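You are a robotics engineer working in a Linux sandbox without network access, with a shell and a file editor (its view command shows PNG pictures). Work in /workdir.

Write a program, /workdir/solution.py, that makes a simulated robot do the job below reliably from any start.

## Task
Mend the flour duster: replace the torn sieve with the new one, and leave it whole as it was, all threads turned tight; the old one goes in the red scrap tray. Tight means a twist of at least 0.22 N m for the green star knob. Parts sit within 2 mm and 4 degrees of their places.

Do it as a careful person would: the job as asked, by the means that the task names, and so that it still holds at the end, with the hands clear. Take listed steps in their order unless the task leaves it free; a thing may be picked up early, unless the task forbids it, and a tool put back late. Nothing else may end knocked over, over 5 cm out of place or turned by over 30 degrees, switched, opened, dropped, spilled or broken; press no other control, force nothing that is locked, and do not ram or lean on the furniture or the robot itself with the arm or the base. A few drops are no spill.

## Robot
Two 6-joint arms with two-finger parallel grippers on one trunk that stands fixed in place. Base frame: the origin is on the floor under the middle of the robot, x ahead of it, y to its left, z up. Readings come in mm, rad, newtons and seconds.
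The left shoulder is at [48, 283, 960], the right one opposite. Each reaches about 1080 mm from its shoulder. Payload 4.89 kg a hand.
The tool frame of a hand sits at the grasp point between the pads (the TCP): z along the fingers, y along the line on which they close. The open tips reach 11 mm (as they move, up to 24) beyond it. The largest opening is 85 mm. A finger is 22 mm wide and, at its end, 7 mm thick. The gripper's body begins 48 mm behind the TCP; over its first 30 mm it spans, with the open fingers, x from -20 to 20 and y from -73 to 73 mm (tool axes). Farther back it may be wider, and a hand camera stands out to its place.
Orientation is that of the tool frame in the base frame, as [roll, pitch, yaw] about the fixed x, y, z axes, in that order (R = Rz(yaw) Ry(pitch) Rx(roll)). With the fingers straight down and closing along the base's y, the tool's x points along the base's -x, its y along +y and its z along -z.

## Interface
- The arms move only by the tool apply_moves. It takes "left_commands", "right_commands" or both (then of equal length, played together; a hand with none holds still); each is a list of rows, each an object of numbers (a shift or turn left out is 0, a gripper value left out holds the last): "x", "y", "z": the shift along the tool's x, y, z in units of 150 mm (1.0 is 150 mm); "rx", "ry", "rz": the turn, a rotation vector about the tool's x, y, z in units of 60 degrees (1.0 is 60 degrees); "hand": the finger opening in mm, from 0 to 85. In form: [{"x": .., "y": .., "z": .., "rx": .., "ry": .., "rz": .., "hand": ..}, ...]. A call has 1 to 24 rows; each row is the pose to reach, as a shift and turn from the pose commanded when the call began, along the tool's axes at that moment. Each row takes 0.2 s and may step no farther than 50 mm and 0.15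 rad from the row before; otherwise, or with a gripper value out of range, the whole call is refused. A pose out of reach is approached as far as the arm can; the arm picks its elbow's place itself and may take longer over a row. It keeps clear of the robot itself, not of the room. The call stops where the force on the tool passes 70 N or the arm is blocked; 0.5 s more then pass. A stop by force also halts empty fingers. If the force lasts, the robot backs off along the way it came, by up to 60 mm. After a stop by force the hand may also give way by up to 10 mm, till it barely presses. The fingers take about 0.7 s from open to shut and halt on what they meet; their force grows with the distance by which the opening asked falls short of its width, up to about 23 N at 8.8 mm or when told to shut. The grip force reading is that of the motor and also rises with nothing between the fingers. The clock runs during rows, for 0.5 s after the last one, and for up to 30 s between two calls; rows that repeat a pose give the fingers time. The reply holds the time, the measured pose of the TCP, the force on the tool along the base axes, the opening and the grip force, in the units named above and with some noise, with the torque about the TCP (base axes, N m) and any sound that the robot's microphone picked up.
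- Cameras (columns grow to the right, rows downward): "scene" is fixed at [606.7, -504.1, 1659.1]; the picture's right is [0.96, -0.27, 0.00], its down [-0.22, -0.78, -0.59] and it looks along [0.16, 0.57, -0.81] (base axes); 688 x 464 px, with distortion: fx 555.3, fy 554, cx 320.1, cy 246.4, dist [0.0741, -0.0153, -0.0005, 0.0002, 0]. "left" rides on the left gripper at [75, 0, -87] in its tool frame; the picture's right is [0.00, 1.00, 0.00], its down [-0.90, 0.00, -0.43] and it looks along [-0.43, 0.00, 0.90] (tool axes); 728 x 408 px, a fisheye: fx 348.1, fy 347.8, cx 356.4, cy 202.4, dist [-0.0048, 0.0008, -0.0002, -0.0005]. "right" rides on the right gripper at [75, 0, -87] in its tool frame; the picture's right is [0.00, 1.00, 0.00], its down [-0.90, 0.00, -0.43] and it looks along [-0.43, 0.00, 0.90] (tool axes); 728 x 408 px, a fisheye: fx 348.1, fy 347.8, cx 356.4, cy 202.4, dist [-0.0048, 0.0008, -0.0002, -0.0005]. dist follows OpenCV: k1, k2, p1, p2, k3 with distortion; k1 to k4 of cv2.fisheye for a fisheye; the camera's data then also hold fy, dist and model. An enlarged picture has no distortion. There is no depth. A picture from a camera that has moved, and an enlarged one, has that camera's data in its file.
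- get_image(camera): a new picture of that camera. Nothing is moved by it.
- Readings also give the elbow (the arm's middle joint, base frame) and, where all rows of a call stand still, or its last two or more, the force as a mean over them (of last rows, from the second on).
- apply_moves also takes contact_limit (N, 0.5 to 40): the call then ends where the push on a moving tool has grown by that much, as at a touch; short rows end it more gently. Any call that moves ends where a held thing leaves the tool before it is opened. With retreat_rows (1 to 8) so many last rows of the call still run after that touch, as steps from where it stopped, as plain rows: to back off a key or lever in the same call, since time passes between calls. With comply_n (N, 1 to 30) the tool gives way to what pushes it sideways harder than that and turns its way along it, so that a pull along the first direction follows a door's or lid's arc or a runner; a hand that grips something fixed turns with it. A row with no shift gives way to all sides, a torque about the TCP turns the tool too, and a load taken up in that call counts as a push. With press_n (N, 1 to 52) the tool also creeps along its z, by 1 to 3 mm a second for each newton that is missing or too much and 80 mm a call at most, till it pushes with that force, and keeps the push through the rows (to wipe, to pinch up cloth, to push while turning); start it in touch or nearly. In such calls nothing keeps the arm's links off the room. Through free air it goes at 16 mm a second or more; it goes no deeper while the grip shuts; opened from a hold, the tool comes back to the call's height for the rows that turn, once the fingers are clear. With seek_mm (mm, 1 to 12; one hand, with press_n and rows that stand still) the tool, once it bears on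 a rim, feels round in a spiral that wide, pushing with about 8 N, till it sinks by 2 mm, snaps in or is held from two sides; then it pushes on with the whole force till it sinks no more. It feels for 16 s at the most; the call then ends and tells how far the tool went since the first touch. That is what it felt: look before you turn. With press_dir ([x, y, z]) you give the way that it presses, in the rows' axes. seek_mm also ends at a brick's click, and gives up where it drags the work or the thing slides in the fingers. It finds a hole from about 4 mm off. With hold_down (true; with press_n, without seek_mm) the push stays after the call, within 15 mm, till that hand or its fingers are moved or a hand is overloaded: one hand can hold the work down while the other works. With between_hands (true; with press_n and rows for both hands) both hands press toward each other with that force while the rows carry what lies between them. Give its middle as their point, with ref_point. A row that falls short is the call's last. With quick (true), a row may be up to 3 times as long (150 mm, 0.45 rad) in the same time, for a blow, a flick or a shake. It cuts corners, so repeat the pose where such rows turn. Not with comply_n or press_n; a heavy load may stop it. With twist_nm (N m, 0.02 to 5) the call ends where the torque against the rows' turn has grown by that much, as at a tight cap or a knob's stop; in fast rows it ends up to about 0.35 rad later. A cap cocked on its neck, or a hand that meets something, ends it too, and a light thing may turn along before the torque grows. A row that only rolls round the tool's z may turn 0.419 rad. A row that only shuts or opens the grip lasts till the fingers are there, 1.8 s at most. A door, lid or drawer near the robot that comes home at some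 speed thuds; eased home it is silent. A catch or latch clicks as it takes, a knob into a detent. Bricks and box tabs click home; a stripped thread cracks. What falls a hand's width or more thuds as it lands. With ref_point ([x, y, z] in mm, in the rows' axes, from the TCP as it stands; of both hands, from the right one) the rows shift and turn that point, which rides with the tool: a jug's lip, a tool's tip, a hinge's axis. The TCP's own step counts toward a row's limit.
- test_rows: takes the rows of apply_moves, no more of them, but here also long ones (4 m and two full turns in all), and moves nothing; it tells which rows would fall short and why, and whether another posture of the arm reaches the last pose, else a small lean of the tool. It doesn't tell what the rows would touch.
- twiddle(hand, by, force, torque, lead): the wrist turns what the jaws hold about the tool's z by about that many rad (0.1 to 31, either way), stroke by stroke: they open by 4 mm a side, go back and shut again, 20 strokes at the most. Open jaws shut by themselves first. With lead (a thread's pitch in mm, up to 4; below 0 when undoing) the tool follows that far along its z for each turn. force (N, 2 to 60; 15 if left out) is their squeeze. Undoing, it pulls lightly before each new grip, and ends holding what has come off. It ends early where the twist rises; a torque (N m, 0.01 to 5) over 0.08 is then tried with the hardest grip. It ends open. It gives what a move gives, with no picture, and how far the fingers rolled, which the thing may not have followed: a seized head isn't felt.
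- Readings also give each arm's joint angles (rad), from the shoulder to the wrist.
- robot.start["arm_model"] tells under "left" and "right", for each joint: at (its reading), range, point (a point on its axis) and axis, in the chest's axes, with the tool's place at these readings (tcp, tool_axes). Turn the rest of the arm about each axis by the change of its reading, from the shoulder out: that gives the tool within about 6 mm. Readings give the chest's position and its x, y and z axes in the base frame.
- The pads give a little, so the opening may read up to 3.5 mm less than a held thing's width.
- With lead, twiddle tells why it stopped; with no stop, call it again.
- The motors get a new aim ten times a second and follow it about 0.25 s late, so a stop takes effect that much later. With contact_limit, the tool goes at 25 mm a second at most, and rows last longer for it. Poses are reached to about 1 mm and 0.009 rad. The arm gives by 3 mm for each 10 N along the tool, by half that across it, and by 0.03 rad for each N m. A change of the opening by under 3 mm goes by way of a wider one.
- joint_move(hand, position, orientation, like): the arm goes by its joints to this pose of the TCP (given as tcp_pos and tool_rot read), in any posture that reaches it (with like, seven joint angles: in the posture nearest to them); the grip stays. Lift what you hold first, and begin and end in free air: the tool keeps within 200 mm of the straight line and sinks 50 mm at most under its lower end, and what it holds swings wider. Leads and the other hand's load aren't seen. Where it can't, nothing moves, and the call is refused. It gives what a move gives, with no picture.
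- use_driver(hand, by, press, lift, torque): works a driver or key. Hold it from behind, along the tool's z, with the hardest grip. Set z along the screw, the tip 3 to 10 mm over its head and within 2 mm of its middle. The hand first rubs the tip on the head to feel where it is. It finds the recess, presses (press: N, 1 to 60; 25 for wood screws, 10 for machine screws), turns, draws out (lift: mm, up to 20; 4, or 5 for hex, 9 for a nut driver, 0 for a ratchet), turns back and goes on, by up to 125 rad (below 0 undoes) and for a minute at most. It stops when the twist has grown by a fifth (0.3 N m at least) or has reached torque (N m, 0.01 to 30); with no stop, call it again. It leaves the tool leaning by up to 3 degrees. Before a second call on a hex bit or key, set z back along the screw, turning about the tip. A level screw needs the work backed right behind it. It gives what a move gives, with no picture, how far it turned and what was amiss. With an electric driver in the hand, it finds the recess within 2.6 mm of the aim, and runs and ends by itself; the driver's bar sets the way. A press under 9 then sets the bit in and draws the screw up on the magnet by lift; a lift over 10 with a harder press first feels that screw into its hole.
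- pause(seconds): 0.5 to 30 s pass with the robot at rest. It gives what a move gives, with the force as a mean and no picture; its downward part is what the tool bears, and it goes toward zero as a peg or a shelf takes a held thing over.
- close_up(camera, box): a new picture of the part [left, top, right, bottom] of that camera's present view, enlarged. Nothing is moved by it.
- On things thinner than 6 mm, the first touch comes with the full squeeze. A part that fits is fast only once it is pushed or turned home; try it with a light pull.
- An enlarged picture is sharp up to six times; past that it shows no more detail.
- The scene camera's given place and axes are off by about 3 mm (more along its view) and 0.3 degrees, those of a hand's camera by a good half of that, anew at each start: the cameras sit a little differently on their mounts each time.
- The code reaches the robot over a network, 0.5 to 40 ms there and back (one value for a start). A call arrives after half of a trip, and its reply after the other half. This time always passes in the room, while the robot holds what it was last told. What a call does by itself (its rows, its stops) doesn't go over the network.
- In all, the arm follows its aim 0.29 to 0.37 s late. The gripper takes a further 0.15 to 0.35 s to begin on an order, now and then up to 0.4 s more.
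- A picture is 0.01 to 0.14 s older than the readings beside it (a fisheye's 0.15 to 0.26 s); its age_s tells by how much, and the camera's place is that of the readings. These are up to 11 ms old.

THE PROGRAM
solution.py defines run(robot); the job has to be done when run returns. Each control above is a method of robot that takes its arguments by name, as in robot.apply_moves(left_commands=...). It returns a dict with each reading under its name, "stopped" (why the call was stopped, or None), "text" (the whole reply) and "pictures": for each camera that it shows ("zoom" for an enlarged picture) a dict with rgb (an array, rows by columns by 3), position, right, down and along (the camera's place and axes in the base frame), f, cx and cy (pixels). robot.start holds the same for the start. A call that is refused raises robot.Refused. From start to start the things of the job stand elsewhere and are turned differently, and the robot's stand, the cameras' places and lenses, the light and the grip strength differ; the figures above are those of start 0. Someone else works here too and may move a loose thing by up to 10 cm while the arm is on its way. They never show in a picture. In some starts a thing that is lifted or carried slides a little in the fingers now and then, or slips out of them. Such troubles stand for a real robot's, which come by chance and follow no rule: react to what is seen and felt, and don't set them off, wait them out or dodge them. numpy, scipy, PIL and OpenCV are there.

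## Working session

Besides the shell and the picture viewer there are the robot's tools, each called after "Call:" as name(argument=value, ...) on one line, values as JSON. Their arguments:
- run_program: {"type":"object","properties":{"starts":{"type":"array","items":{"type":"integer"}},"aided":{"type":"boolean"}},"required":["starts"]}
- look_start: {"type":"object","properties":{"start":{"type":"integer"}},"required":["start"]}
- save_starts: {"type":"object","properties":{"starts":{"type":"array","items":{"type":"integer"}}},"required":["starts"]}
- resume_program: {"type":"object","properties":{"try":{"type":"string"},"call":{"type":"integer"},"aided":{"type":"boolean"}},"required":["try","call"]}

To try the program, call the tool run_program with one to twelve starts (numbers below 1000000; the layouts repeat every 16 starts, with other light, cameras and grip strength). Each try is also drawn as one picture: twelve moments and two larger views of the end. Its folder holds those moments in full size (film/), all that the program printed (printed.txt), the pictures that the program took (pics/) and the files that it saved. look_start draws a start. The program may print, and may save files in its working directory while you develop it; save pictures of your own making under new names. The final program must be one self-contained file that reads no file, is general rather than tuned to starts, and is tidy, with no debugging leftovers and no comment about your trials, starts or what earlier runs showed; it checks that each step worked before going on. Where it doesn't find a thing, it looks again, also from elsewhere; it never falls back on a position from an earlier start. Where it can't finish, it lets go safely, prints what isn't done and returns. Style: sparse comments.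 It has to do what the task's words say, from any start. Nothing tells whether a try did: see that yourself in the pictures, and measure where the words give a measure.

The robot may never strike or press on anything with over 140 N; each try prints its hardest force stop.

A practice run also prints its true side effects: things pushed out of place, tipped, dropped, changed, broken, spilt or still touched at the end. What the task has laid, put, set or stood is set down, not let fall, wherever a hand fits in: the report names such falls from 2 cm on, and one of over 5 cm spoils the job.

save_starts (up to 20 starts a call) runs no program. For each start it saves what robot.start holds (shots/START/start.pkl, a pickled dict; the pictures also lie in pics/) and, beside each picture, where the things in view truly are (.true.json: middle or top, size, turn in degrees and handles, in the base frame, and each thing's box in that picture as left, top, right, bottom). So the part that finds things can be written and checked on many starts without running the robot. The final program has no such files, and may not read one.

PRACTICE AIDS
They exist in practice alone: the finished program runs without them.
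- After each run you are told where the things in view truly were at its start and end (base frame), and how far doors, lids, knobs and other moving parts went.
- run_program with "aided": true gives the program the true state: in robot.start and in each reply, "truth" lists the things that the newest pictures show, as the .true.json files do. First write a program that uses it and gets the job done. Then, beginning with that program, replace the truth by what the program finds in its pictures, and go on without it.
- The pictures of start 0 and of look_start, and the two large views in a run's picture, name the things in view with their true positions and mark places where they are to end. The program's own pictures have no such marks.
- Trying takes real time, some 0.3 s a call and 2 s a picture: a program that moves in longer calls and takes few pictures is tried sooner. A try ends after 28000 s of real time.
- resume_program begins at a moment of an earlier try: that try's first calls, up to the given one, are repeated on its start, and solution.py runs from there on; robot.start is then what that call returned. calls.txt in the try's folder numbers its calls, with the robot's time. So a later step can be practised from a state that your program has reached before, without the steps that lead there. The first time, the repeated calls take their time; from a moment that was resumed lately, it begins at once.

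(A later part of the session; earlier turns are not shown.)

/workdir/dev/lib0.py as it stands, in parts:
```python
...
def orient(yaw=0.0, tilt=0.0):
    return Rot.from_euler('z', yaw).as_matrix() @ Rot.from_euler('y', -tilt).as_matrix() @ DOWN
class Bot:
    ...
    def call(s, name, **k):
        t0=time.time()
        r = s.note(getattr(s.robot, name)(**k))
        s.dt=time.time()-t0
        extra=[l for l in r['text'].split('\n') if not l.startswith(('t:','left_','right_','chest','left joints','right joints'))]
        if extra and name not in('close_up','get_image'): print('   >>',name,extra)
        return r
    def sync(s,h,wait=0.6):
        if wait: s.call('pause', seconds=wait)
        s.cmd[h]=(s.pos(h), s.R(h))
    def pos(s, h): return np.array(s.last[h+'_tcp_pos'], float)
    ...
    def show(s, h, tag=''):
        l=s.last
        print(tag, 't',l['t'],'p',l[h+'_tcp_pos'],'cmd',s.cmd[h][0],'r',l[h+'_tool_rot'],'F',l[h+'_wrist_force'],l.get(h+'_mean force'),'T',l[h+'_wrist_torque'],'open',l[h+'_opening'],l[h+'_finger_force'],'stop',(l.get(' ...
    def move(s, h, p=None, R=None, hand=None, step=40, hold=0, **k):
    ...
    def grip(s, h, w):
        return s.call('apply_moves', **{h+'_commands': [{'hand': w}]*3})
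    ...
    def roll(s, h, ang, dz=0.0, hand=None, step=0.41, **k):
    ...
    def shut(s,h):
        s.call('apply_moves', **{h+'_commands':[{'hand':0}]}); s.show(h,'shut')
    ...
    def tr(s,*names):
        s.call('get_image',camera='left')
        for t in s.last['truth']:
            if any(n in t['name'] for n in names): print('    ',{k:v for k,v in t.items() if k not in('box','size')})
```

Call:
resume_program(try="runs/010_start0", call=235, aided=true)

```text
start 0: the program ran to its end; ended at 408 s after 17 calls; force stops 0; side effects: fd knob is still touched; picture: runs/012_start0/film.png
truly, at the start (base frame, mm): flour duster middle [776.0, 133.0, 821.0], turned -129.0 degrees; new sieve middle [701.0, -68.0, 759.0], turned -72.0 degrees; duster cover middle [780.0, 129.0, 863.0], turned -129.0 degrees; green star knob middle [780.0, 129.0, 889.0], turned -129.0 degrees; red scrap tray top [873.0, -173.0, 753.0], turned -90.0 degrees
truly, at the end (base frame, mm): flour duster middle [776.0, 133.0, 821.0], turned -129.0 degrees; duster cover middle [780.0, 129.0, 863.0], turned -130.0 degrees; green star knob middle [780.0, 129.0, 896.0], turned -161.0 degrees; torn sieve middle [854.0, 19.0, 759.0], turned -129.0 degrees; red scrap tray top [873.0, -173.0, 753.0], turned -90.0 degrees; yellow parts board middle [794.0, 48.0, 745.0], turned -90.0 degrees; flour duster leaflet middle [1111.0, 80.0, 873.0], turned -88.0 degrees; red scrap tray middle [873.0, -173.0, 762.0], turned -90.0 degrees
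'tilt': 0, 'foot_top_z': [740.0, 1005.0]}
 t 400.2 p [779.4, 129.3, 910.4] cmd [779.4 129.3 910.4] r [3.134, -0.003, 3.032] F [9.7, -3.5, -1.8] [9.73, -2.77, -2.48] T [-0.04, 0.04, 0.02] open 41.2 23.1 stop  dt 4.5
[0.213, 0.756, 0.0, 1.119, 1.869, 1.578, 0.101]
turn t 401.7 p [779.5, 129.6, 910.2] cmd [779.4 129.3 910.4] r [3.135, -0.002, 2.129] F [8.2, -2.9, 5.5] [9.73, -2.77, -2.48] T [-0.04, -0.1, 0.03] open 41.2 22.3 stop  dt 6.6
     {'name': 'flour duster', 'centre': [776.0, 132.0, 821.0], 'yaw': -129.0, 'tilt': 0, 'foot_top_z': [750.0, 892.0]}
     {'name': 'green star knob', 'centre': [780.0, 129.0, 897.0], 'yaw': -59.0, 'tilt': 0, 'foot_top_z': [883.0, 910.0]}
     {'name': 'flour duster leaflet', 'centre': [1111.0, 80.0, 873.0], 'yaw': -88.0, 'tilt': 0, 'foot_top_z': [740.0, 1005.0]}
turn t 403.1 p [779.8, 129.7, 910.0] cmd [779.4 129.3 910.4] r [3.134, -0.004, 1.239] F [8.3, -0.5, 1.6] [9.73, -2.77, -2.48] T [-0.09, -0.14, 0.05] open 41.2 23.1 stop  dt 3.4
     {'name': 'flour duster', 'centre': [776.0, 132.0, 821.0], 'yaw': -129.0, 'tilt': 0, 'foot_top_z': [750.0, 892.0]}
     {'name': 'green star knob', 'centre': [780.0, 129.0, 897.0], 'yaw': -110.0, 'tilt': 0, 'foot_top_z': [883.0, 910.0]}
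     {'name': 'flour duster leaflet', 'centre': [1111.0, 80.0, 873.0], 'yaw': -88.0, 'tilt': 0, 'foot_top_z': [740.0, 1005.0]}
turn t 404.4 p [780.2, 129.0, 909.6] cmd [779.4 129.3 910.4] r [3.138, -0.009, 0.335] F [11.0, -4.1, 3.9] [9.73, -2.77, -2.48] T [-0.34, -0.26, 0.03] open 41.2 23.0 stop  dt 3.3
     {'name': 'flour duster', 'centre': [776.0, 132.0, 821.0], 'yaw': -129.0, 'tilt': 0, 'foot_top_z': [750.0, 892.0]}
     {'name': 'green star knob', 'centre': [780.0, 129.0, 896.0], 'yaw': -161.0, 'tilt': 0, 'foot_top_z': [883.0, 910.0]}
     {'name': 'flour duster leaflet', 'centre': [1111.0, 80.0, 873.0], 'yaw': -88.0, 'tilt': 0, 'foot_top_z': [740.0, 1005.0]}
pull t 407.0 p [780.0, 128.9, 909.6] cmd [780.1 128.9 912.6] r [-3.14, -0.012, 0.334] F [13.1, -0.2, -2.6] [12.52, -1.26, -3.39] T [-0.42, -0.26, -0.01] open 41.2 22.9 stop  dt 4.3
     {'name': 'green star knob', 'centre': [780.0, 129.0, 896.0], 'yaw': -161.0, 'tilt': 0, 'foot_top_z': [883.0, 910.0]}
back t 408.2 p [780.0, 128.9, 909.6] cmd [780.1 128.9 909.6] r [-3.138, -0.011, 0.334] F [8.2, -1.2, 2.2] [12.52, -1.26, -3.39] T [-0.24, -0.26, 0.0] open 41.2 23.1 stop  dt 2.4
     {'name': 'green star knob', 'centre': [780.0, 129.0, 896.0], 'yaw': -161.0, 'tilt': 0, 'foot_top_z': [883.0, 910.0]}
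```

```bash
cd /workdir; d=$(ls -d runs/* | tail -1); echo $d; cat $d/printed.txt | grep -v leaflet| cut -c1-290 | head -12; ls $d/pics | grep zoom.png; tail -1 $d/calls.txt
```

```text
runs/012_start0
   >> apply_moves ['the left tool went since the first touch: [-0.1, 0.0, -0.3]']
seek t 399.1 p [779.5, 129.3, 910.4] cmd [779.7 128.4 919. ] r [3.134, -0.004, 3.03] F [9.5, -2.9, -3.1] [0.74, 0.16, 4.12] T [-0.08, 0.1, -0.05] open 41.2 22.5 stop  dt 70.1
     {'name': 'flour duster', 'centre': [776.0, 132.0, 821.0], 'yaw': -129.0, 'tilt': 0, 'foot_top_z': [750.0, 892.0]}
     {'name': 'green star knob', 'centre': [780.0, 129.0, 897.0], 'yaw': -7.0, 'tilt': 0, 'foot_top_z': [883.0, 911.0]}
 t 400.2 p [779.4, 129.3, 910.4] cmd [779.4 129.3 910.4] r [3.134, -0.003, 3.032] F [9.7, -3.5, -1.8] [9.73, -2.77, -2.48] T [-0.04, 0.04, 0.02] open 41.2 23.1 stop  dt 4.5
[0.213, 0.756, 0.0, 1.119, 1.869, 1.578, 0.101]
turn t 401.7 p [779.5, 129.6, 910.2] cmd [779.4 129.3 910.4] r [3.135, -0.002, 2.129] F [8.2, -2.9, 5.5] [9.73, -2.77, -2.48] T [-0.04, -0.1, 0.03] open 41.2 22.3 stop  dt 6.6
     {'name': 'flour duster', 'centre': [776.0, 132.0, 821.0], 'yaw': -129.0, 'tilt': 0, 'foot_top_z': [750.0, 892.0]}
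     {'name': 'green star knob', 'centre': [780.0, 129.0, 897.0], 'yaw': -59.0, 'tilt': 0, 'foot_top_z': [883.0, 910.0]}
turn t 403.1 p [779.8, 129.7, 910.0] cmd [779.4 129.3 910.4] r [3.134, -0.004, 1.239] F [8.3, -0.5, 1.6] [9.73, -2.77, -2.48] T [-0.09, -0.14, 0.05] open 41.2 23.1 stop  dt 3.4
     {'name': 'flour duster', 'centre': [776.0, 132.0, 821.0], 'yaw': -129.0, 'tilt': 0, 'foot_top_z': [750.0, 892.0]}
     {'name': 'green star knob', 'centre': [780.0, 129.0, 897.0], 'yaw': -110.0, 'tilt': 0, 'foot_top_z': [883.0, 910.0]}
270_zoom.png
277_zoom.png
252 408.2 s get_image
```

```bash
cd /workdir; cat > dev/e1.py <<'EOF'
def run(robot):
    b = Bot(robot); h='left'
    P=np.array([780,129.3])
    b.grip(h,56); b.sync(h,0.5); b.show(h)
    def servo(T):
        for i in range(4):
            e=T-b.pos(h)
            if np.linalg.norm(e)<0.5: break
            b.move(h,b.cmd[h][0]+e*0.8)
    R=b.cmd[h][1]; yaw=np.arctan2(-R[1,0],-R[0,0])
    b.move(h,[*P,909],orient(yaw)); 
    S=12*np.pi/7
    j=b.last['left_joint angles'][6]
    back=round((2.7-j)/(np.pi/7))*np.pi/7
    z=909
    for i in range(9):
        b.roll(h,-back); servo(np.array([*P,z])); b.shut(h)
        if i<6:
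            b.roll(h,S,dz=1.25*S/2/np.pi,twist_nm=0.12); b.show(h,'turn'); b.tr('knob')
            z-=1.25*S/2/np.pi
            if b.last['stopped']: break
        else: break
        b.grip(h,56); back=S
    print(b.last['left_joint angles'])
EOF
cat dev/lib0.py dev/e1.py > solution.py
```

```text
(no output)
```

Call:
resume_program(try="runs/012_start0", call=252, aided=true)

```text
start 0: the program ran to its end; ended at 508 s after 60 calls; force stops 0; side effects: fd knob is still touched; picture: runs/013_start0/film.png
truly, at the start (base frame, mm): flour duster middle [776.0, 133.0, 821.0], turned -129.0 degrees; new sieve middle [701.0, -68.0, 759.0], turned -72.0 degrees; duster cover middle [780.0, 129.0, 863.0], turned -129.0 degrees; green star knob middle [780.0, 129.0, 889.0], turned -129.0 degrees; red scrap tray top [873.0, -173.0, 753.0], turned -90.0 degrees
truly, at the end (base frame, mm): flour duster middle [776.0, 133.0, 821.0], turned -129.0 degrees; duster cover middle [780.0, 129.0, 863.0], turned -130.0 degrees; green star knob middle [780.0, 129.0, 890.0], turned 147.0 degrees; torn sieve middle [854.0, 19.0, 759.0], turned -129.0 degrees; red scrap tray top [873.0, -173.0, 753.0], turned -90.0 degrees; yellow parts board middle [794.0, 48.0, 745.0], turned -90.0 degrees; flour duster leaflet middle [1111.0, 80.0, 873.0], turned -88.0 degrees; red scrap tray middle [873.0, -173.0, 762.0], turned -90.0 degrees
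 [-0.87, -1.93, 0.08] T [-0.01, -0.05, 0.0] open 41.2 22.9 stop  dt 3.9
turn t 440.1 p [780.0, 129.2, 907.5] cmd [783.6  128.5  909.51] r [-3.136, 0.007, 0.33] F [-0.9, 0.1, 0.2] [-0.87, -1.93, 0.08] T [0.06, -0.24, 0.04] open 41.2 22.9 stop  dt 9.9
     {'name': 'green star knob', 'centre': [780.0, 129.0, 894.0], 'yaw': -59.0, 'tilt': 0, 'foot_top_z': [881.0, 908.0]}
shut t 450.0 p [779.8, 129.4, 907.2] cmd [782.32 128.74 909.73] r [3.135, 0.012, -0.564] F [0.2, -2.8, -0.2] [-0.17, -1.65, 0.21] T [0.03, 0.01, 0.02] open 41.1 22.5 stop  dt 4.7
turn t 453.5 p [779.5, 129.3, 906.1] cmd [782.32 128.74 908.65] r [-3.14, 0.003, 0.33] F [4.7, -1.6, -0.2] [-0.17, -1.65, 0.21] T [-0.1, -0.17, 0.04] open 41.1 22.4 stop  dt 13.4
     {'name': 'green star knob', 'centre': [780.0, 129.0, 893.0], 'yaw': -7.0, 'tilt': 0, 'foot_top_z': [880.0, 907.0]}
shut t 464.5 p [779.6, 129.2, 907.0] cmd [782.96 128.34 908.85] r [3.14, 0.014, -0.566] F [0.6, 3.2, 1.6] [0.56, 2.16, 1.31] T [0.03, 0.04, -0.02] open 41.5 22.3 stop  dt 3.3
turn t 468.0 p [779.8, 129.1, 905.8] cmd [782.96 128.34 907.78] r [-3.138, 0.007, 0.33] F [-4.1, 1.5, 1.5] [0.56, 2.16, 1.31] T [-0.13, -0.27, 0.01] open 41.5 22.6 stop  dt 14.3
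     {'name': 'green star knob', 'centre': [780.0, 129.0, 892.0], 'yaw': 44.0, 'tilt': 0, 'foot_top_z': [879.0, 906.0]}
shut t 479.3 p [780.5, 128.9, 905.3] cmd [784.32 128.9  907.26] r [3.136, 0.012, -0.569] F [0.3, 0.2, 0.4] [-0.4, -0.27, 0.15] T [-0.02, 0.03, 0.02] open 41.3 23.7 stop  dt 1.4
turn t 482.8 p [780.4, 129.4, 904.0] cmd [784.32 128.9  906.19] r [-3.136, 0.005, 0.332] F [-4.3, 0.9, 0.1] [-0.4, -0.27, 0.15] T [0.03, -0.18, 0.03] open 41.3 22.9 stop  dt 9.1
     {'name': 'green star knob', 'centre': [780.0, 129.0, 891.0], 'yaw': 96.0, 'tilt': 0, 'foot_top_z': [878.0, 905.0]}
shut t 492.5 p [779.8, 129.3, 904.0] cmd [782.08 127.78 906.58] r [3.136, 0.011, -0.569] F [0.8, 0.9, 0.0] [-0.01, 0.05, 0.11] T [-0.01, -0.04, 0.02] open 41.4 22.5 stop  dt 5.1
turn t 496.0 p [779.6, 128.9, 903.0] cmd [782.08 127.78 905.51] r [3.142, 0.004, 0.332] F [4.6, 1.6, 0.2] [-0.01, 0.05, 0.11] T [-0.11, -0.2, 0.0] open 41.4 22.7 stop  dt 13.5
     {'name': 'green star knob', 'centre': [780.0, 129.0, 890.0], 'yaw': 147.0, 'tilt': 0, 'foot_top_z': [877.0, 904.0]}
shut t 507.6 p [779.7, 129.4, 903.4] cmd [782.96 128.34 904.78] r [3.133, 0.012, -0.569] F [-1.1, -3.2, 1.4] [-0.55, -1.73, 1.14] T [-0.01, 0.02, 0.04] open 41.1 22.4 stop  dt 6.2
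[0.209, 0.766, 0.0, 1.115, 1.866, 1.567, 2.782]
```

```bash
cd /workdir; d=$(ls -d runs/* | tail -1); echo $d; cat $d/printed.txt | grep -v leaflet| cut -c1-200 | head -14;  tail -1 $d/calls.txt
```

```text
runs/013_start0
 t 411.4 p [779.9, 129.3, 909.6] cmd [779.9 129.3 909.6] r [-3.138, -0.011, 0.333] F [0.2, -0.2, 0.3] [0.36, -0.24, -0.38] T [0.0, -0.03, -0.02] open 56.2 0.2 stop  dt 0.5
shut t 421.7 p [779.8, 129.2, 908.5] cmd [783.44 129.06 911.24] r [3.133, 0.014, -0.564] F [-0.4, -0.2, 0.0] [-0.11, -0.23, 0.1] T [0.01, 0.02, 0.01] open 41.3 23.2 stop  dt 2.1
turn t 425.2 p [779.8, 129.4, 907.2] cmd [783.44 129.06 910.17] r [-3.138, 0.005, 0.328] F [-5.3, 1.7, 0.3] [-0.11, -0.23, 0.1] T [-0.11, -0.11, 0.03] open 40.7 22.9 stop  dt 11.7
     {'name': 'green star knob', 'centre': [780.0, 129.0, 895.0], 'yaw': -110.0, 'tilt': 0, 'foot_top_z': [882.0, 909.0]}
shut t 436.6 p [780.3, 129.2, 908.5] cmd [783.6  128.5  910.58] r [3.133, 0.014, -0.565] F [-1.2, -1.8, 0.4] [-0.87, -1.93, 0.08] T [-0.01, -0.05, 0.0] open 41.2 22.9 stop  dt 3.9
turn t 440.1 p [780.0, 129.2, 907.5] cmd [783.6  128.5  909.51] r [-3.136, 0.007, 0.33] F [-0.9, 0.1, 0.2] [-0.87, -1.93, 0.08] T [0.06, -0.24, 0.04] open 41.2 22.9 stop  dt 9.9
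     {'name': 'green star knob', 'centre': [780.0, 129.0, 894.0], 'yaw': -59.0, 'tilt': 0, 'foot_top_z': [881.0, 908.0]}
shut t 450.0 p [779.8, 129.4, 907.2] cmd [782.32 128.74 909.73] r [3.135, 0.012, -0.564] F [0.2, -2.8, -0.2] [-0.17, -1.65, 0.21] T [0.03, 0.01, 0.02] open 41.1 22.5 stop  dt 4.7
turn t 453.5 p [779.5, 129.3, 906.1] cmd [782.32 128.74 908.65] r [-3.14, 0.003, 0.33] F [4.7, -1.6, -0.2] [-0.17, -1.65, 0.21] T [-0.1, -0.17, 0.04] open 41.1 22.4 stop  dt 13.4
     {'name': 'green star knob', 'centre': [780.0, 129.0, 893.0], 'yaw': -7.0, 'tilt': 0, 'foot_top_z': [880.0, 907.0]}
shut t 464.5 p [779.6, 129.2, 907.0] cmd [782.96 128.34 908.85] r [3.14, 0.014, -0.566] F [0.6, 3.2, 1.6] [0.56, 2.16, 1.31] T [0.03, 0.04, -0.02] open 41.5 22.3 stop  dt 3.3
turn t 468.0 p [779.8, 129.1, 905.8] cmd [782.96 128.34 907.78] r [-3.138, 0.007, 0.33] F [-4.1, 1.5, 1.5] [0.56, 2.16, 1.31] T [-0.13, -0.27, 0.01] open 41.5 22.6 stop  dt 14.3
     {'name': 'green star knob', 'centre': [780.0, 129.0, 892.0], 'yaw': 44.0, 'tilt': 0, 'foot_top_z': [879.0, 906.0]}
shut t 479.3 p [780.5, 128.9, 905.3] cmd [784.32 128.9  907.26] r [3.136, 0.012, -0.569] F [0.3, 0.2, 0.4] [-0.4, -0.27, 0.15] T [-0.02, 0.03, 0.02] open 41.3 23.7 stop  dt 1.4
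312 507.6 s apply_moves
```

```bash
cd /workdir; cat > dev/e1.py <<'EOF'
def run(robot):
    b = Bot(robot); h='left'
    b.sync(h,0.5)
    b.roll(h,3.0,dz=0.6,twist_nm=0.1,step=0.2); b.show(h,'turn'); b.tr('knob')
    if not b.last['stopped']:
        b.roll(h,2.3,dz=0.4,twist_nm=0.1,step=0.1); b.show(h,'turn'); b.tr('knob')
    for i in range(10):
        b.roll(h,0.04); 
        T=[]
        for k in range(3):
            r=b.call('pause',seconds=0.5); T.append(r['left_wrist_torque'][2])
        print(T, b.last['left_joint angles'][6], b.last['left_opening']); 
        if i==0: print(r['text'])
        b.call('get_image',camera='scene'); print([(t['name'],t['yaw']) for t in b.last['truth'][:5]])
        if abs(np.mean(T))>0.5: break
EOF
cat dev/lib0.py dev/e1.py > solution.py
```

```text
(no output)
```

Call:
resume_program(try="runs/013_start0", call=312, aided=true)

```text
start 0: the program ran to its end; ended at 557 s after 57 calls; force stops 0; side effects: fd knob is still touched; picture: runs/014_start0/film.png
truly, at the start (base frame, mm): flour duster middle [776.0, 133.0, 821.0], turned -129.0 degrees; new sieve middle [701.0, -68.0, 759.0], turned -72.0 degrees; duster cover middle [780.0, 129.0, 863.0], turned -129.0 degrees; green star knob middle [780.0, 129.0, 889.0], turned -129.0 degrees; red scrap tray top [873.0, -173.0, 753.0], turned -90.0 degrees
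truly, at the end (base frame, mm): flour duster middle [776.0, 133.0, 821.0], turned -129.0 degrees; duster cover middle [780.0, 129.0, 863.0], turned -130.0 degrees; green star knob middle [780.0, 129.0, 889.0], turned -32.0 degrees; torn sieve middle [854.0, 19.0, 759.0], turned -129.0 degrees; red scrap tray top [873.0, -173.0, 753.0], turned -90.0 degrees; yellow parts board middle [794.0, 48.0, 745.0], turned -90.0 degrees; flour duster leaflet middle [1111.0, 80.0, 873.0], turned -88.0 degrees; red scrap tray middle [873.0, -173.0, 762.0], turned -90.0 degrees
, 'centre': [780.0, 129.0, 889.0], 'yaw': -13.0, 'tilt': 0, 'foot_top_z': [876.0, 903.0]}
[0.06, 0.07, 0.07] -0.042 41.6
t: 519.6
left_tcp_pos: [780.1, 129.1, 902.7]
left_tool_rot: [3.136, -0.011, 2.887]
left_wrist_force: [0.6, 0.4, 1.0]
left_mean force: [0.13, -0.02, 0.28]
left_wrist_torque: [0.03, 0.01, 0.07]
left_opening: 41.6
left_finger_force: 22.8
left_joint angles: [0.213, 0.766, 0.0, 1.117, 1.874, 1.578, -0.042]
left_elbow: [345.7, 351.9, 1267.7]
right_tcp_pos: [518.5, -212.7, 1148.0]
right_tool_rot: [3.142, 0.0, -3.142]
right_wrist_force: [0.2, 0.8, -0.9]
right_mean force: [-0.13, 0.05, 0.04]
right_wrist_torque: [-0.01, 0.01, -0.02]
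right_opening: 85.2
right_finger_force: 0.1
right_joint angles: [0.155, -0.016, 0.0, 1.574, 1.559, 1.571, 0.155]
right_elbow: [52.3, -414.3, 1385.1]
chest position: [-0.0, -0.2, 960.0]
chest axes: [[1.0, 0.0, 0.0], [0.0, 1.0, 0.0], [0.0, 0.0, 1.0]]
[('flour duster', -129.0), ('duster cover', -130.0), ('green star knob', -15.0), ('torn sieve', -129.0), ('red scrap tray', -90.0)]
[0.12, 0.08, 0.16] -0.086 41.6
[('flour duster', -129.0), ('duster cover', -130.0), ('green star knob', -17.0), ('torn sieve', -129.0), ('red scrap tray', -90.0)]
[0.08, 0.12, 0.05] -0.124 40.7
[('flour duster', -129.0), ('duster cover', -130.0), ('green star knob', -19.0), ('torn sieve', -129.0), ('red scrap tray', -90.0)]
[0.17, -0.04, 0.16] -0.164 40.7
[('flour duster', -129.0), ('duster cover', -130.0), ('green star knob', -21.0), ('torn sieve', -129.0), ('red scrap tray', -90.0)]
[0.05, 0.15, -0.09] -0.206 41.2
[('flour duster', -129.0), ('duster cover', -130.0), ('green star knob', -23.0), ('torn sieve', -129.0), ('red scrap tray', -90.0)]
[0.21, -0.02, 0.0] -0.241 41.2
[('flour duster', -129.0), ('duster cover', -130.0), ('green star knob', -25.0), ('torn sieve', -129.0), ('red scrap tray', -90.0)]
[0.32, 0.25, 0.23] -0.283 41.2
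[('flour duster', -129.0), ('duster cover', -130.0), ('green star knob', -27.0), ('torn sieve', -129.0), ('red scrap tray', -90.0)]
[0.12, 0.02, -0.02] -0.321 41.2
[('flour duster', -129.0), ('duster cover', -130.0), ('green star knob', -28.0), ('torn sieve', -129.0), ('red scrap tray', -90.0)]
[0.15, 0.24, 0.3] -0.358 41.2
[('flour duster', -129.0), ('duster cover', -130.0), ('green star knob', -30.0), ('torn sieve', -129.0), ('red scrap tray', -90.0)]
[0.19, 0.19, 0.25] -0.398 41.2
[('flour duster', -129.0), ('duster cover', -130.0), ('green star knob', -32.0), ('torn sieve', -129.0), ('red scrap tray', -90.0)]
```

```bash
cd /workdir; d=$(ls -d runs/* | tail -1); echo $d; cat $d/printed.txt | grep -v -E "^right|^chest"| cut -c1-250 | head -24;  tail -1 $d/calls.txt
```

```text
runs/014_start0
   >> apply_moves ['stopped in row 15 (left hand): the torque grew by the amount asked; the commanded pose is now the measured one']
turn t 513.5 p [780.1, 129.1, 902.7] cmd [780.1 129.1 902.7] r [3.136, -0.01, 2.93] F [0.4, 0.5, 0.0] [0.46, 0.43, 0.35] T [0.0, -0.01, -0.06] open 41.6 22.7 stop  dt 4.6
     {'name': 'green star knob', 'centre': [780.0, 129.0, 889.0], 'yaw': -12.0, 'tilt': 0, 'foot_top_z': [876.0, 903.0]}
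   >> apply_moves ['stopped in row 2 (left hand): the torque grew by the amount asked; the commanded pose is now the measured one']
turn t 515.5 p [780.1, 129.1, 902.7] cmd [780.1 129.1 902.7] r [3.136, -0.011, 2.92] F [-0.1, -0.4, -0.3] [-0.19, 0.11, -0.08] T [0.01, 0.0, -0.08] open 41.6 21.8 stop  dt 2.0
     {'name': 'green star knob', 'centre': [780.0, 129.0, 889.0], 'yaw': -13.0, 'tilt': 0, 'foot_top_z': [876.0, 903.0]}
[0.06, 0.07, 0.07] -0.042 41.6
t: 519.6
left_tcp_pos: [780.1, 129.1, 902.7]
left_tool_rot: [3.136, -0.011, 2.887]
left_wrist_force: [0.6, 0.4, 1.0]
left_mean force: [0.13, -0.02, 0.28]
left_wrist_torque: [0.03, 0.01, 0.07]
left_opening: 41.6
left_finger_force: 22.8
left_joint angles: [0.213, 0.766, 0.0, 1.117, 1.874, 1.578, -0.042]
left_elbow: [345.7, 351.9, 1267.7]
[('flour duster', -129.0), ('duster cover', -130.0), ('green star knob', -15.0), ('torn sieve', -129.0), ('red scrap tray', -90.0)]
[0.12, 0.08, 0.16] -0.086 41.6
[('flour duster', -129.0), ('duster cover', -130.0), ('green star knob', -17.0), ('torn sieve', -129.0), ('red scrap tray', -90.0)]
[0.08, 0.12, 0.05] -0.124 40.7
[('flour duster', -129.0), ('duster cover', -130.0), ('green star knob', -19.0), ('torn sieve', -129.0), ('red scrap tray', -90.0)]
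[0.17, -0.04, 0.16] -0.164 40.7
[('flour duster', -129.0), ('duster cover', -130.0), ('green star knob', -21.0), ('torn sieve', -129.0), ('red scrap tray', -90.0)]
369 557.3 s get_image
```

```bash
cd /workdir; cat >> dev/lib0.py <<'EOF'
    def servo(s,h,T,R=None,n=5,tol=0.4):
        T=np.array(T,float)
        for i in range(n):
            e=T-s.pos(h); c,C=s.cmd[h]
            w=np.zeros(3) if R is None else Rot.from_matrix(R@s.R(h).T).as_rotvec()
            if np.linalg.norm(e)<tol and np.linalg.norm(w)<0.004: break
            s.move(h,c+e*0.8,Rot.from_rotvec(w*0.8).as_matrix()@C)
EOF
cat > dev/e1.py <<'EOF'
def run(robot):
    b = Bot(robot); h='left'
    k=b.T('green star knob'); y=np.radians(b.truth['green star knob']['yaw']+129)
    y=(y+np.pi/14)%(np.pi/7)-np.pi/14
    b.move(h,[k[0],k[1],950],orient(y),hand=56); b.move(h,[k[0],k[1],903],step=8); b.servo(h,[k[0],k[1]+.2,903],orient(y)); b.shut(h)
    def log(tag,n=4):
        T=[b.last['left_wrist_torque'][2]]
        for k in range(n):
            r=b.call('get_image',camera='left') if k==0 else b.call('apply_moves',left_commands=[{}])
            T.append(r.get('left_wrist_torque',[0,0,9])[2])
        print(tag,T, b.last['left_joint angles'][6], b.last['left_opening'], b.truth['green star knob']['yaw'], b.truth['flour duster']['yaw'])
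    for i in range(8):
        b.roll(h,-0.1); log('undo',2)
    for i in range(16):
        b.roll(h,0.1); log('do',3)
EOF
cat dev/lib0.py dev/e1.py > solution.py
```

```text
(no output)
```

Call:
run_program(starts=[0], aided=true)

```text
start 0: the program ran to its end; ended at 69 s after 92 calls; force stops 0; side effects: fd knob is still touched; picture: runs/015_start0/film.png
truly, at the start (base frame, mm): flour duster middle [776.0, 133.0, 821.0], turned -129.0 degrees; new sieve middle [701.0, -68.0, 759.0], turned -72.0 degrees; duster cover middle [780.0, 129.0, 863.0], turned -129.0 degrees; green star knob middle [780.0, 129.0, 889.0], turned -129.0 degrees; red scrap tray top [873.0, -173.0, 753.0], turned -90.0 degrees
truly, at the end (base frame, mm): flour duster middle [776.0, 133.0, 821.0], turned -129.0 degrees; new sieve middle [701.0, -68.0, 759.0], turned -72.0 degrees; duster cover middle [780.0, 129.0, 863.0], turned -129.0 degrees; green star knob middle [780.0, 129.0, 889.0], turned -159.0 degrees; red scrap tray top [873.0, -173.0, 753.0], turned -90.0 degrees; yellow parts board middle [795.0, 48.0, 745.0], turned -90.0 degrees; flour duster leaflet middle [1111.0, 80.0, 873.0], turned -88.0 degrees; red scrap tray middle [873.0, -173.0, 762.0], turned -90.0 degrees
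shut t 7.3 p [779.9, 129.3, 903.1] cmd [780.24 129.8  903.72] r [-3.14, 0.0, -3.141] F [-1.3, -3.4, 1.1] [-0.29, -1.78, -0.02] T [0.03, 0.01, 0.01] open 40.6 22.6 stop  dt 7.5
undo [-0.09, 9, -0.05] 0.304 40.6 -123.0 -129.0
undo [-0.06, 9, -0.03] 0.407 40.6 -117.0 -129.0
undo [-0.05, 9, -0.03] 0.51 40.6 -112.0 -129.0
undo [-0.03, 9, -0.01] 0.609 40.6 -106.0 -129.0
undo [-0.03, 9, -0.05] 0.709 40.6 -100.0 -129.0
undo [-0.04, 9, -0.05] 0.81 40.6 -94.0 -129.0
undo [-0.04, 9, -0.01] 0.909 40.6 -89.0 -129.0
undo [-0.06, 9, -0.04] 1.011 40.6 -83.0 -129.0
do [0.08, 9, 0.03, 0.05] 0.908 40.6 -89.0 -129.0
do [0.05, 9, 0.05, 0.03] 0.812 40.6 -94.0 -129.0
do [0.03, 9, 0.05, 0.03] 0.712 40.6 -100.0 -129.0
do [0.03, 9, 0.03, 0.03] 0.611 40.6 -106.0 -129.0
do [0.04, 9, 0.06, -0.02] 0.511 40.6 -111.0 -129.0
do [-0.01, 9, 0.02, 0.04] 0.41 40.6 -117.0 -129.0
do [0.08, 9, 0.04, 0.05] 0.307 40.6 -123.0 -129.0
do [0.18, 9, 0.06, 0.03] 0.211 40.6 -129.0 -129.0
do [0.22, 9, 0.11, 0.11] 0.112 40.6 -134.0 -129.0
do [0.34, 9, -0.05, 0.2] 0.01 40.6 -140.0 -129.0
do [0.33, 9, 0.22, 0.18] -0.087 41.2 -145.0 -129.0
do [0.48, 9, 0.08, 0.26] -0.187 41.2 -150.0 -129.0
do [0.49, 9, 0.5, 0.36] -0.283 41.2 -154.0 -129.0
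do [0.75, 9, 0.33, 0.1] -0.382 41.7 -159.0 -129.0
do [0.56, 9, 0.34, 0.08] -0.483 42.0 -159.0 -129.0
do [0.44, 9, 0.28, 0.15] -0.588 42.0 -159.0 -129.0
```

```bash
cd /workdir; cat > dev/e1.py <<'EOF'
def run(robot):
    b = Bot(robot); h='left'
    k=b.T('green star knob'); out={'truth':dict(b.truth)}
    mount=None
    def zoom(p,half):
        c=robot.start['pictures'][h]; R0=Rot.from_euler('xyz',robot.start[h+'_tool_rot']).as_matrix(); p0=np.array(robot.start[h+'_tcp_pos'])
        A=b.R(h)@R0.T
        pos=b.pos(h)+A@(c['position']-p0); d=np.array(p,float)-pos
        x,y,z=[d@(A@c[n]) for n in('right','down','along')]
        r=np.hypot(x,y); th=np.arctan2(r,z); u,v=c['cx']+c['f']*th*x/r, c['cy']+c['f']*th*y/r
        s=half/np.linalg.norm(d)*c['f']
        return b.call('close_up',camera=h,box=[int(max(0,u-s)),int(max(0,v-s)),int(min(728,u+s)),int(min(408,v+s))])['pictures']['zoom']
    b.move('right',[430,-420,1130],orient(0))
    b.move(h,[660,170,1130],orient(0,0.2),hold=2); out['s1']=b.call('get_image',camera=h)['pictures'][h]
    b.move(h,[k[0]-60,k[1]-80,1060],orient(0,0.1),hold=2); out['s2']=b.call('get_image',camera=h)['pictures'][h]
    out['cal']=[]
    for yaw,tilt,d in [(0,0,70),(2.0,-0.3,90),(0.9,0.35,60),(-1.0,-0.35,60),(-2.1,0.25,100),(0,0,120)]:
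        R=orient(yaw,tilt); p=k+[0,0,-20]-R@[15,0,d+20]
        b.move(h,p,R,hold=2); b.show(h)
        out['cal'].append((zoom(k+[0,0,-30],72),b.pos(h),b.R(h)))
    pickle.dump(out,open('cal.pkl','wb'))
EOF
cat dev/lib0.py dev/e1.py > solution.py
```

```text
(no output)
```

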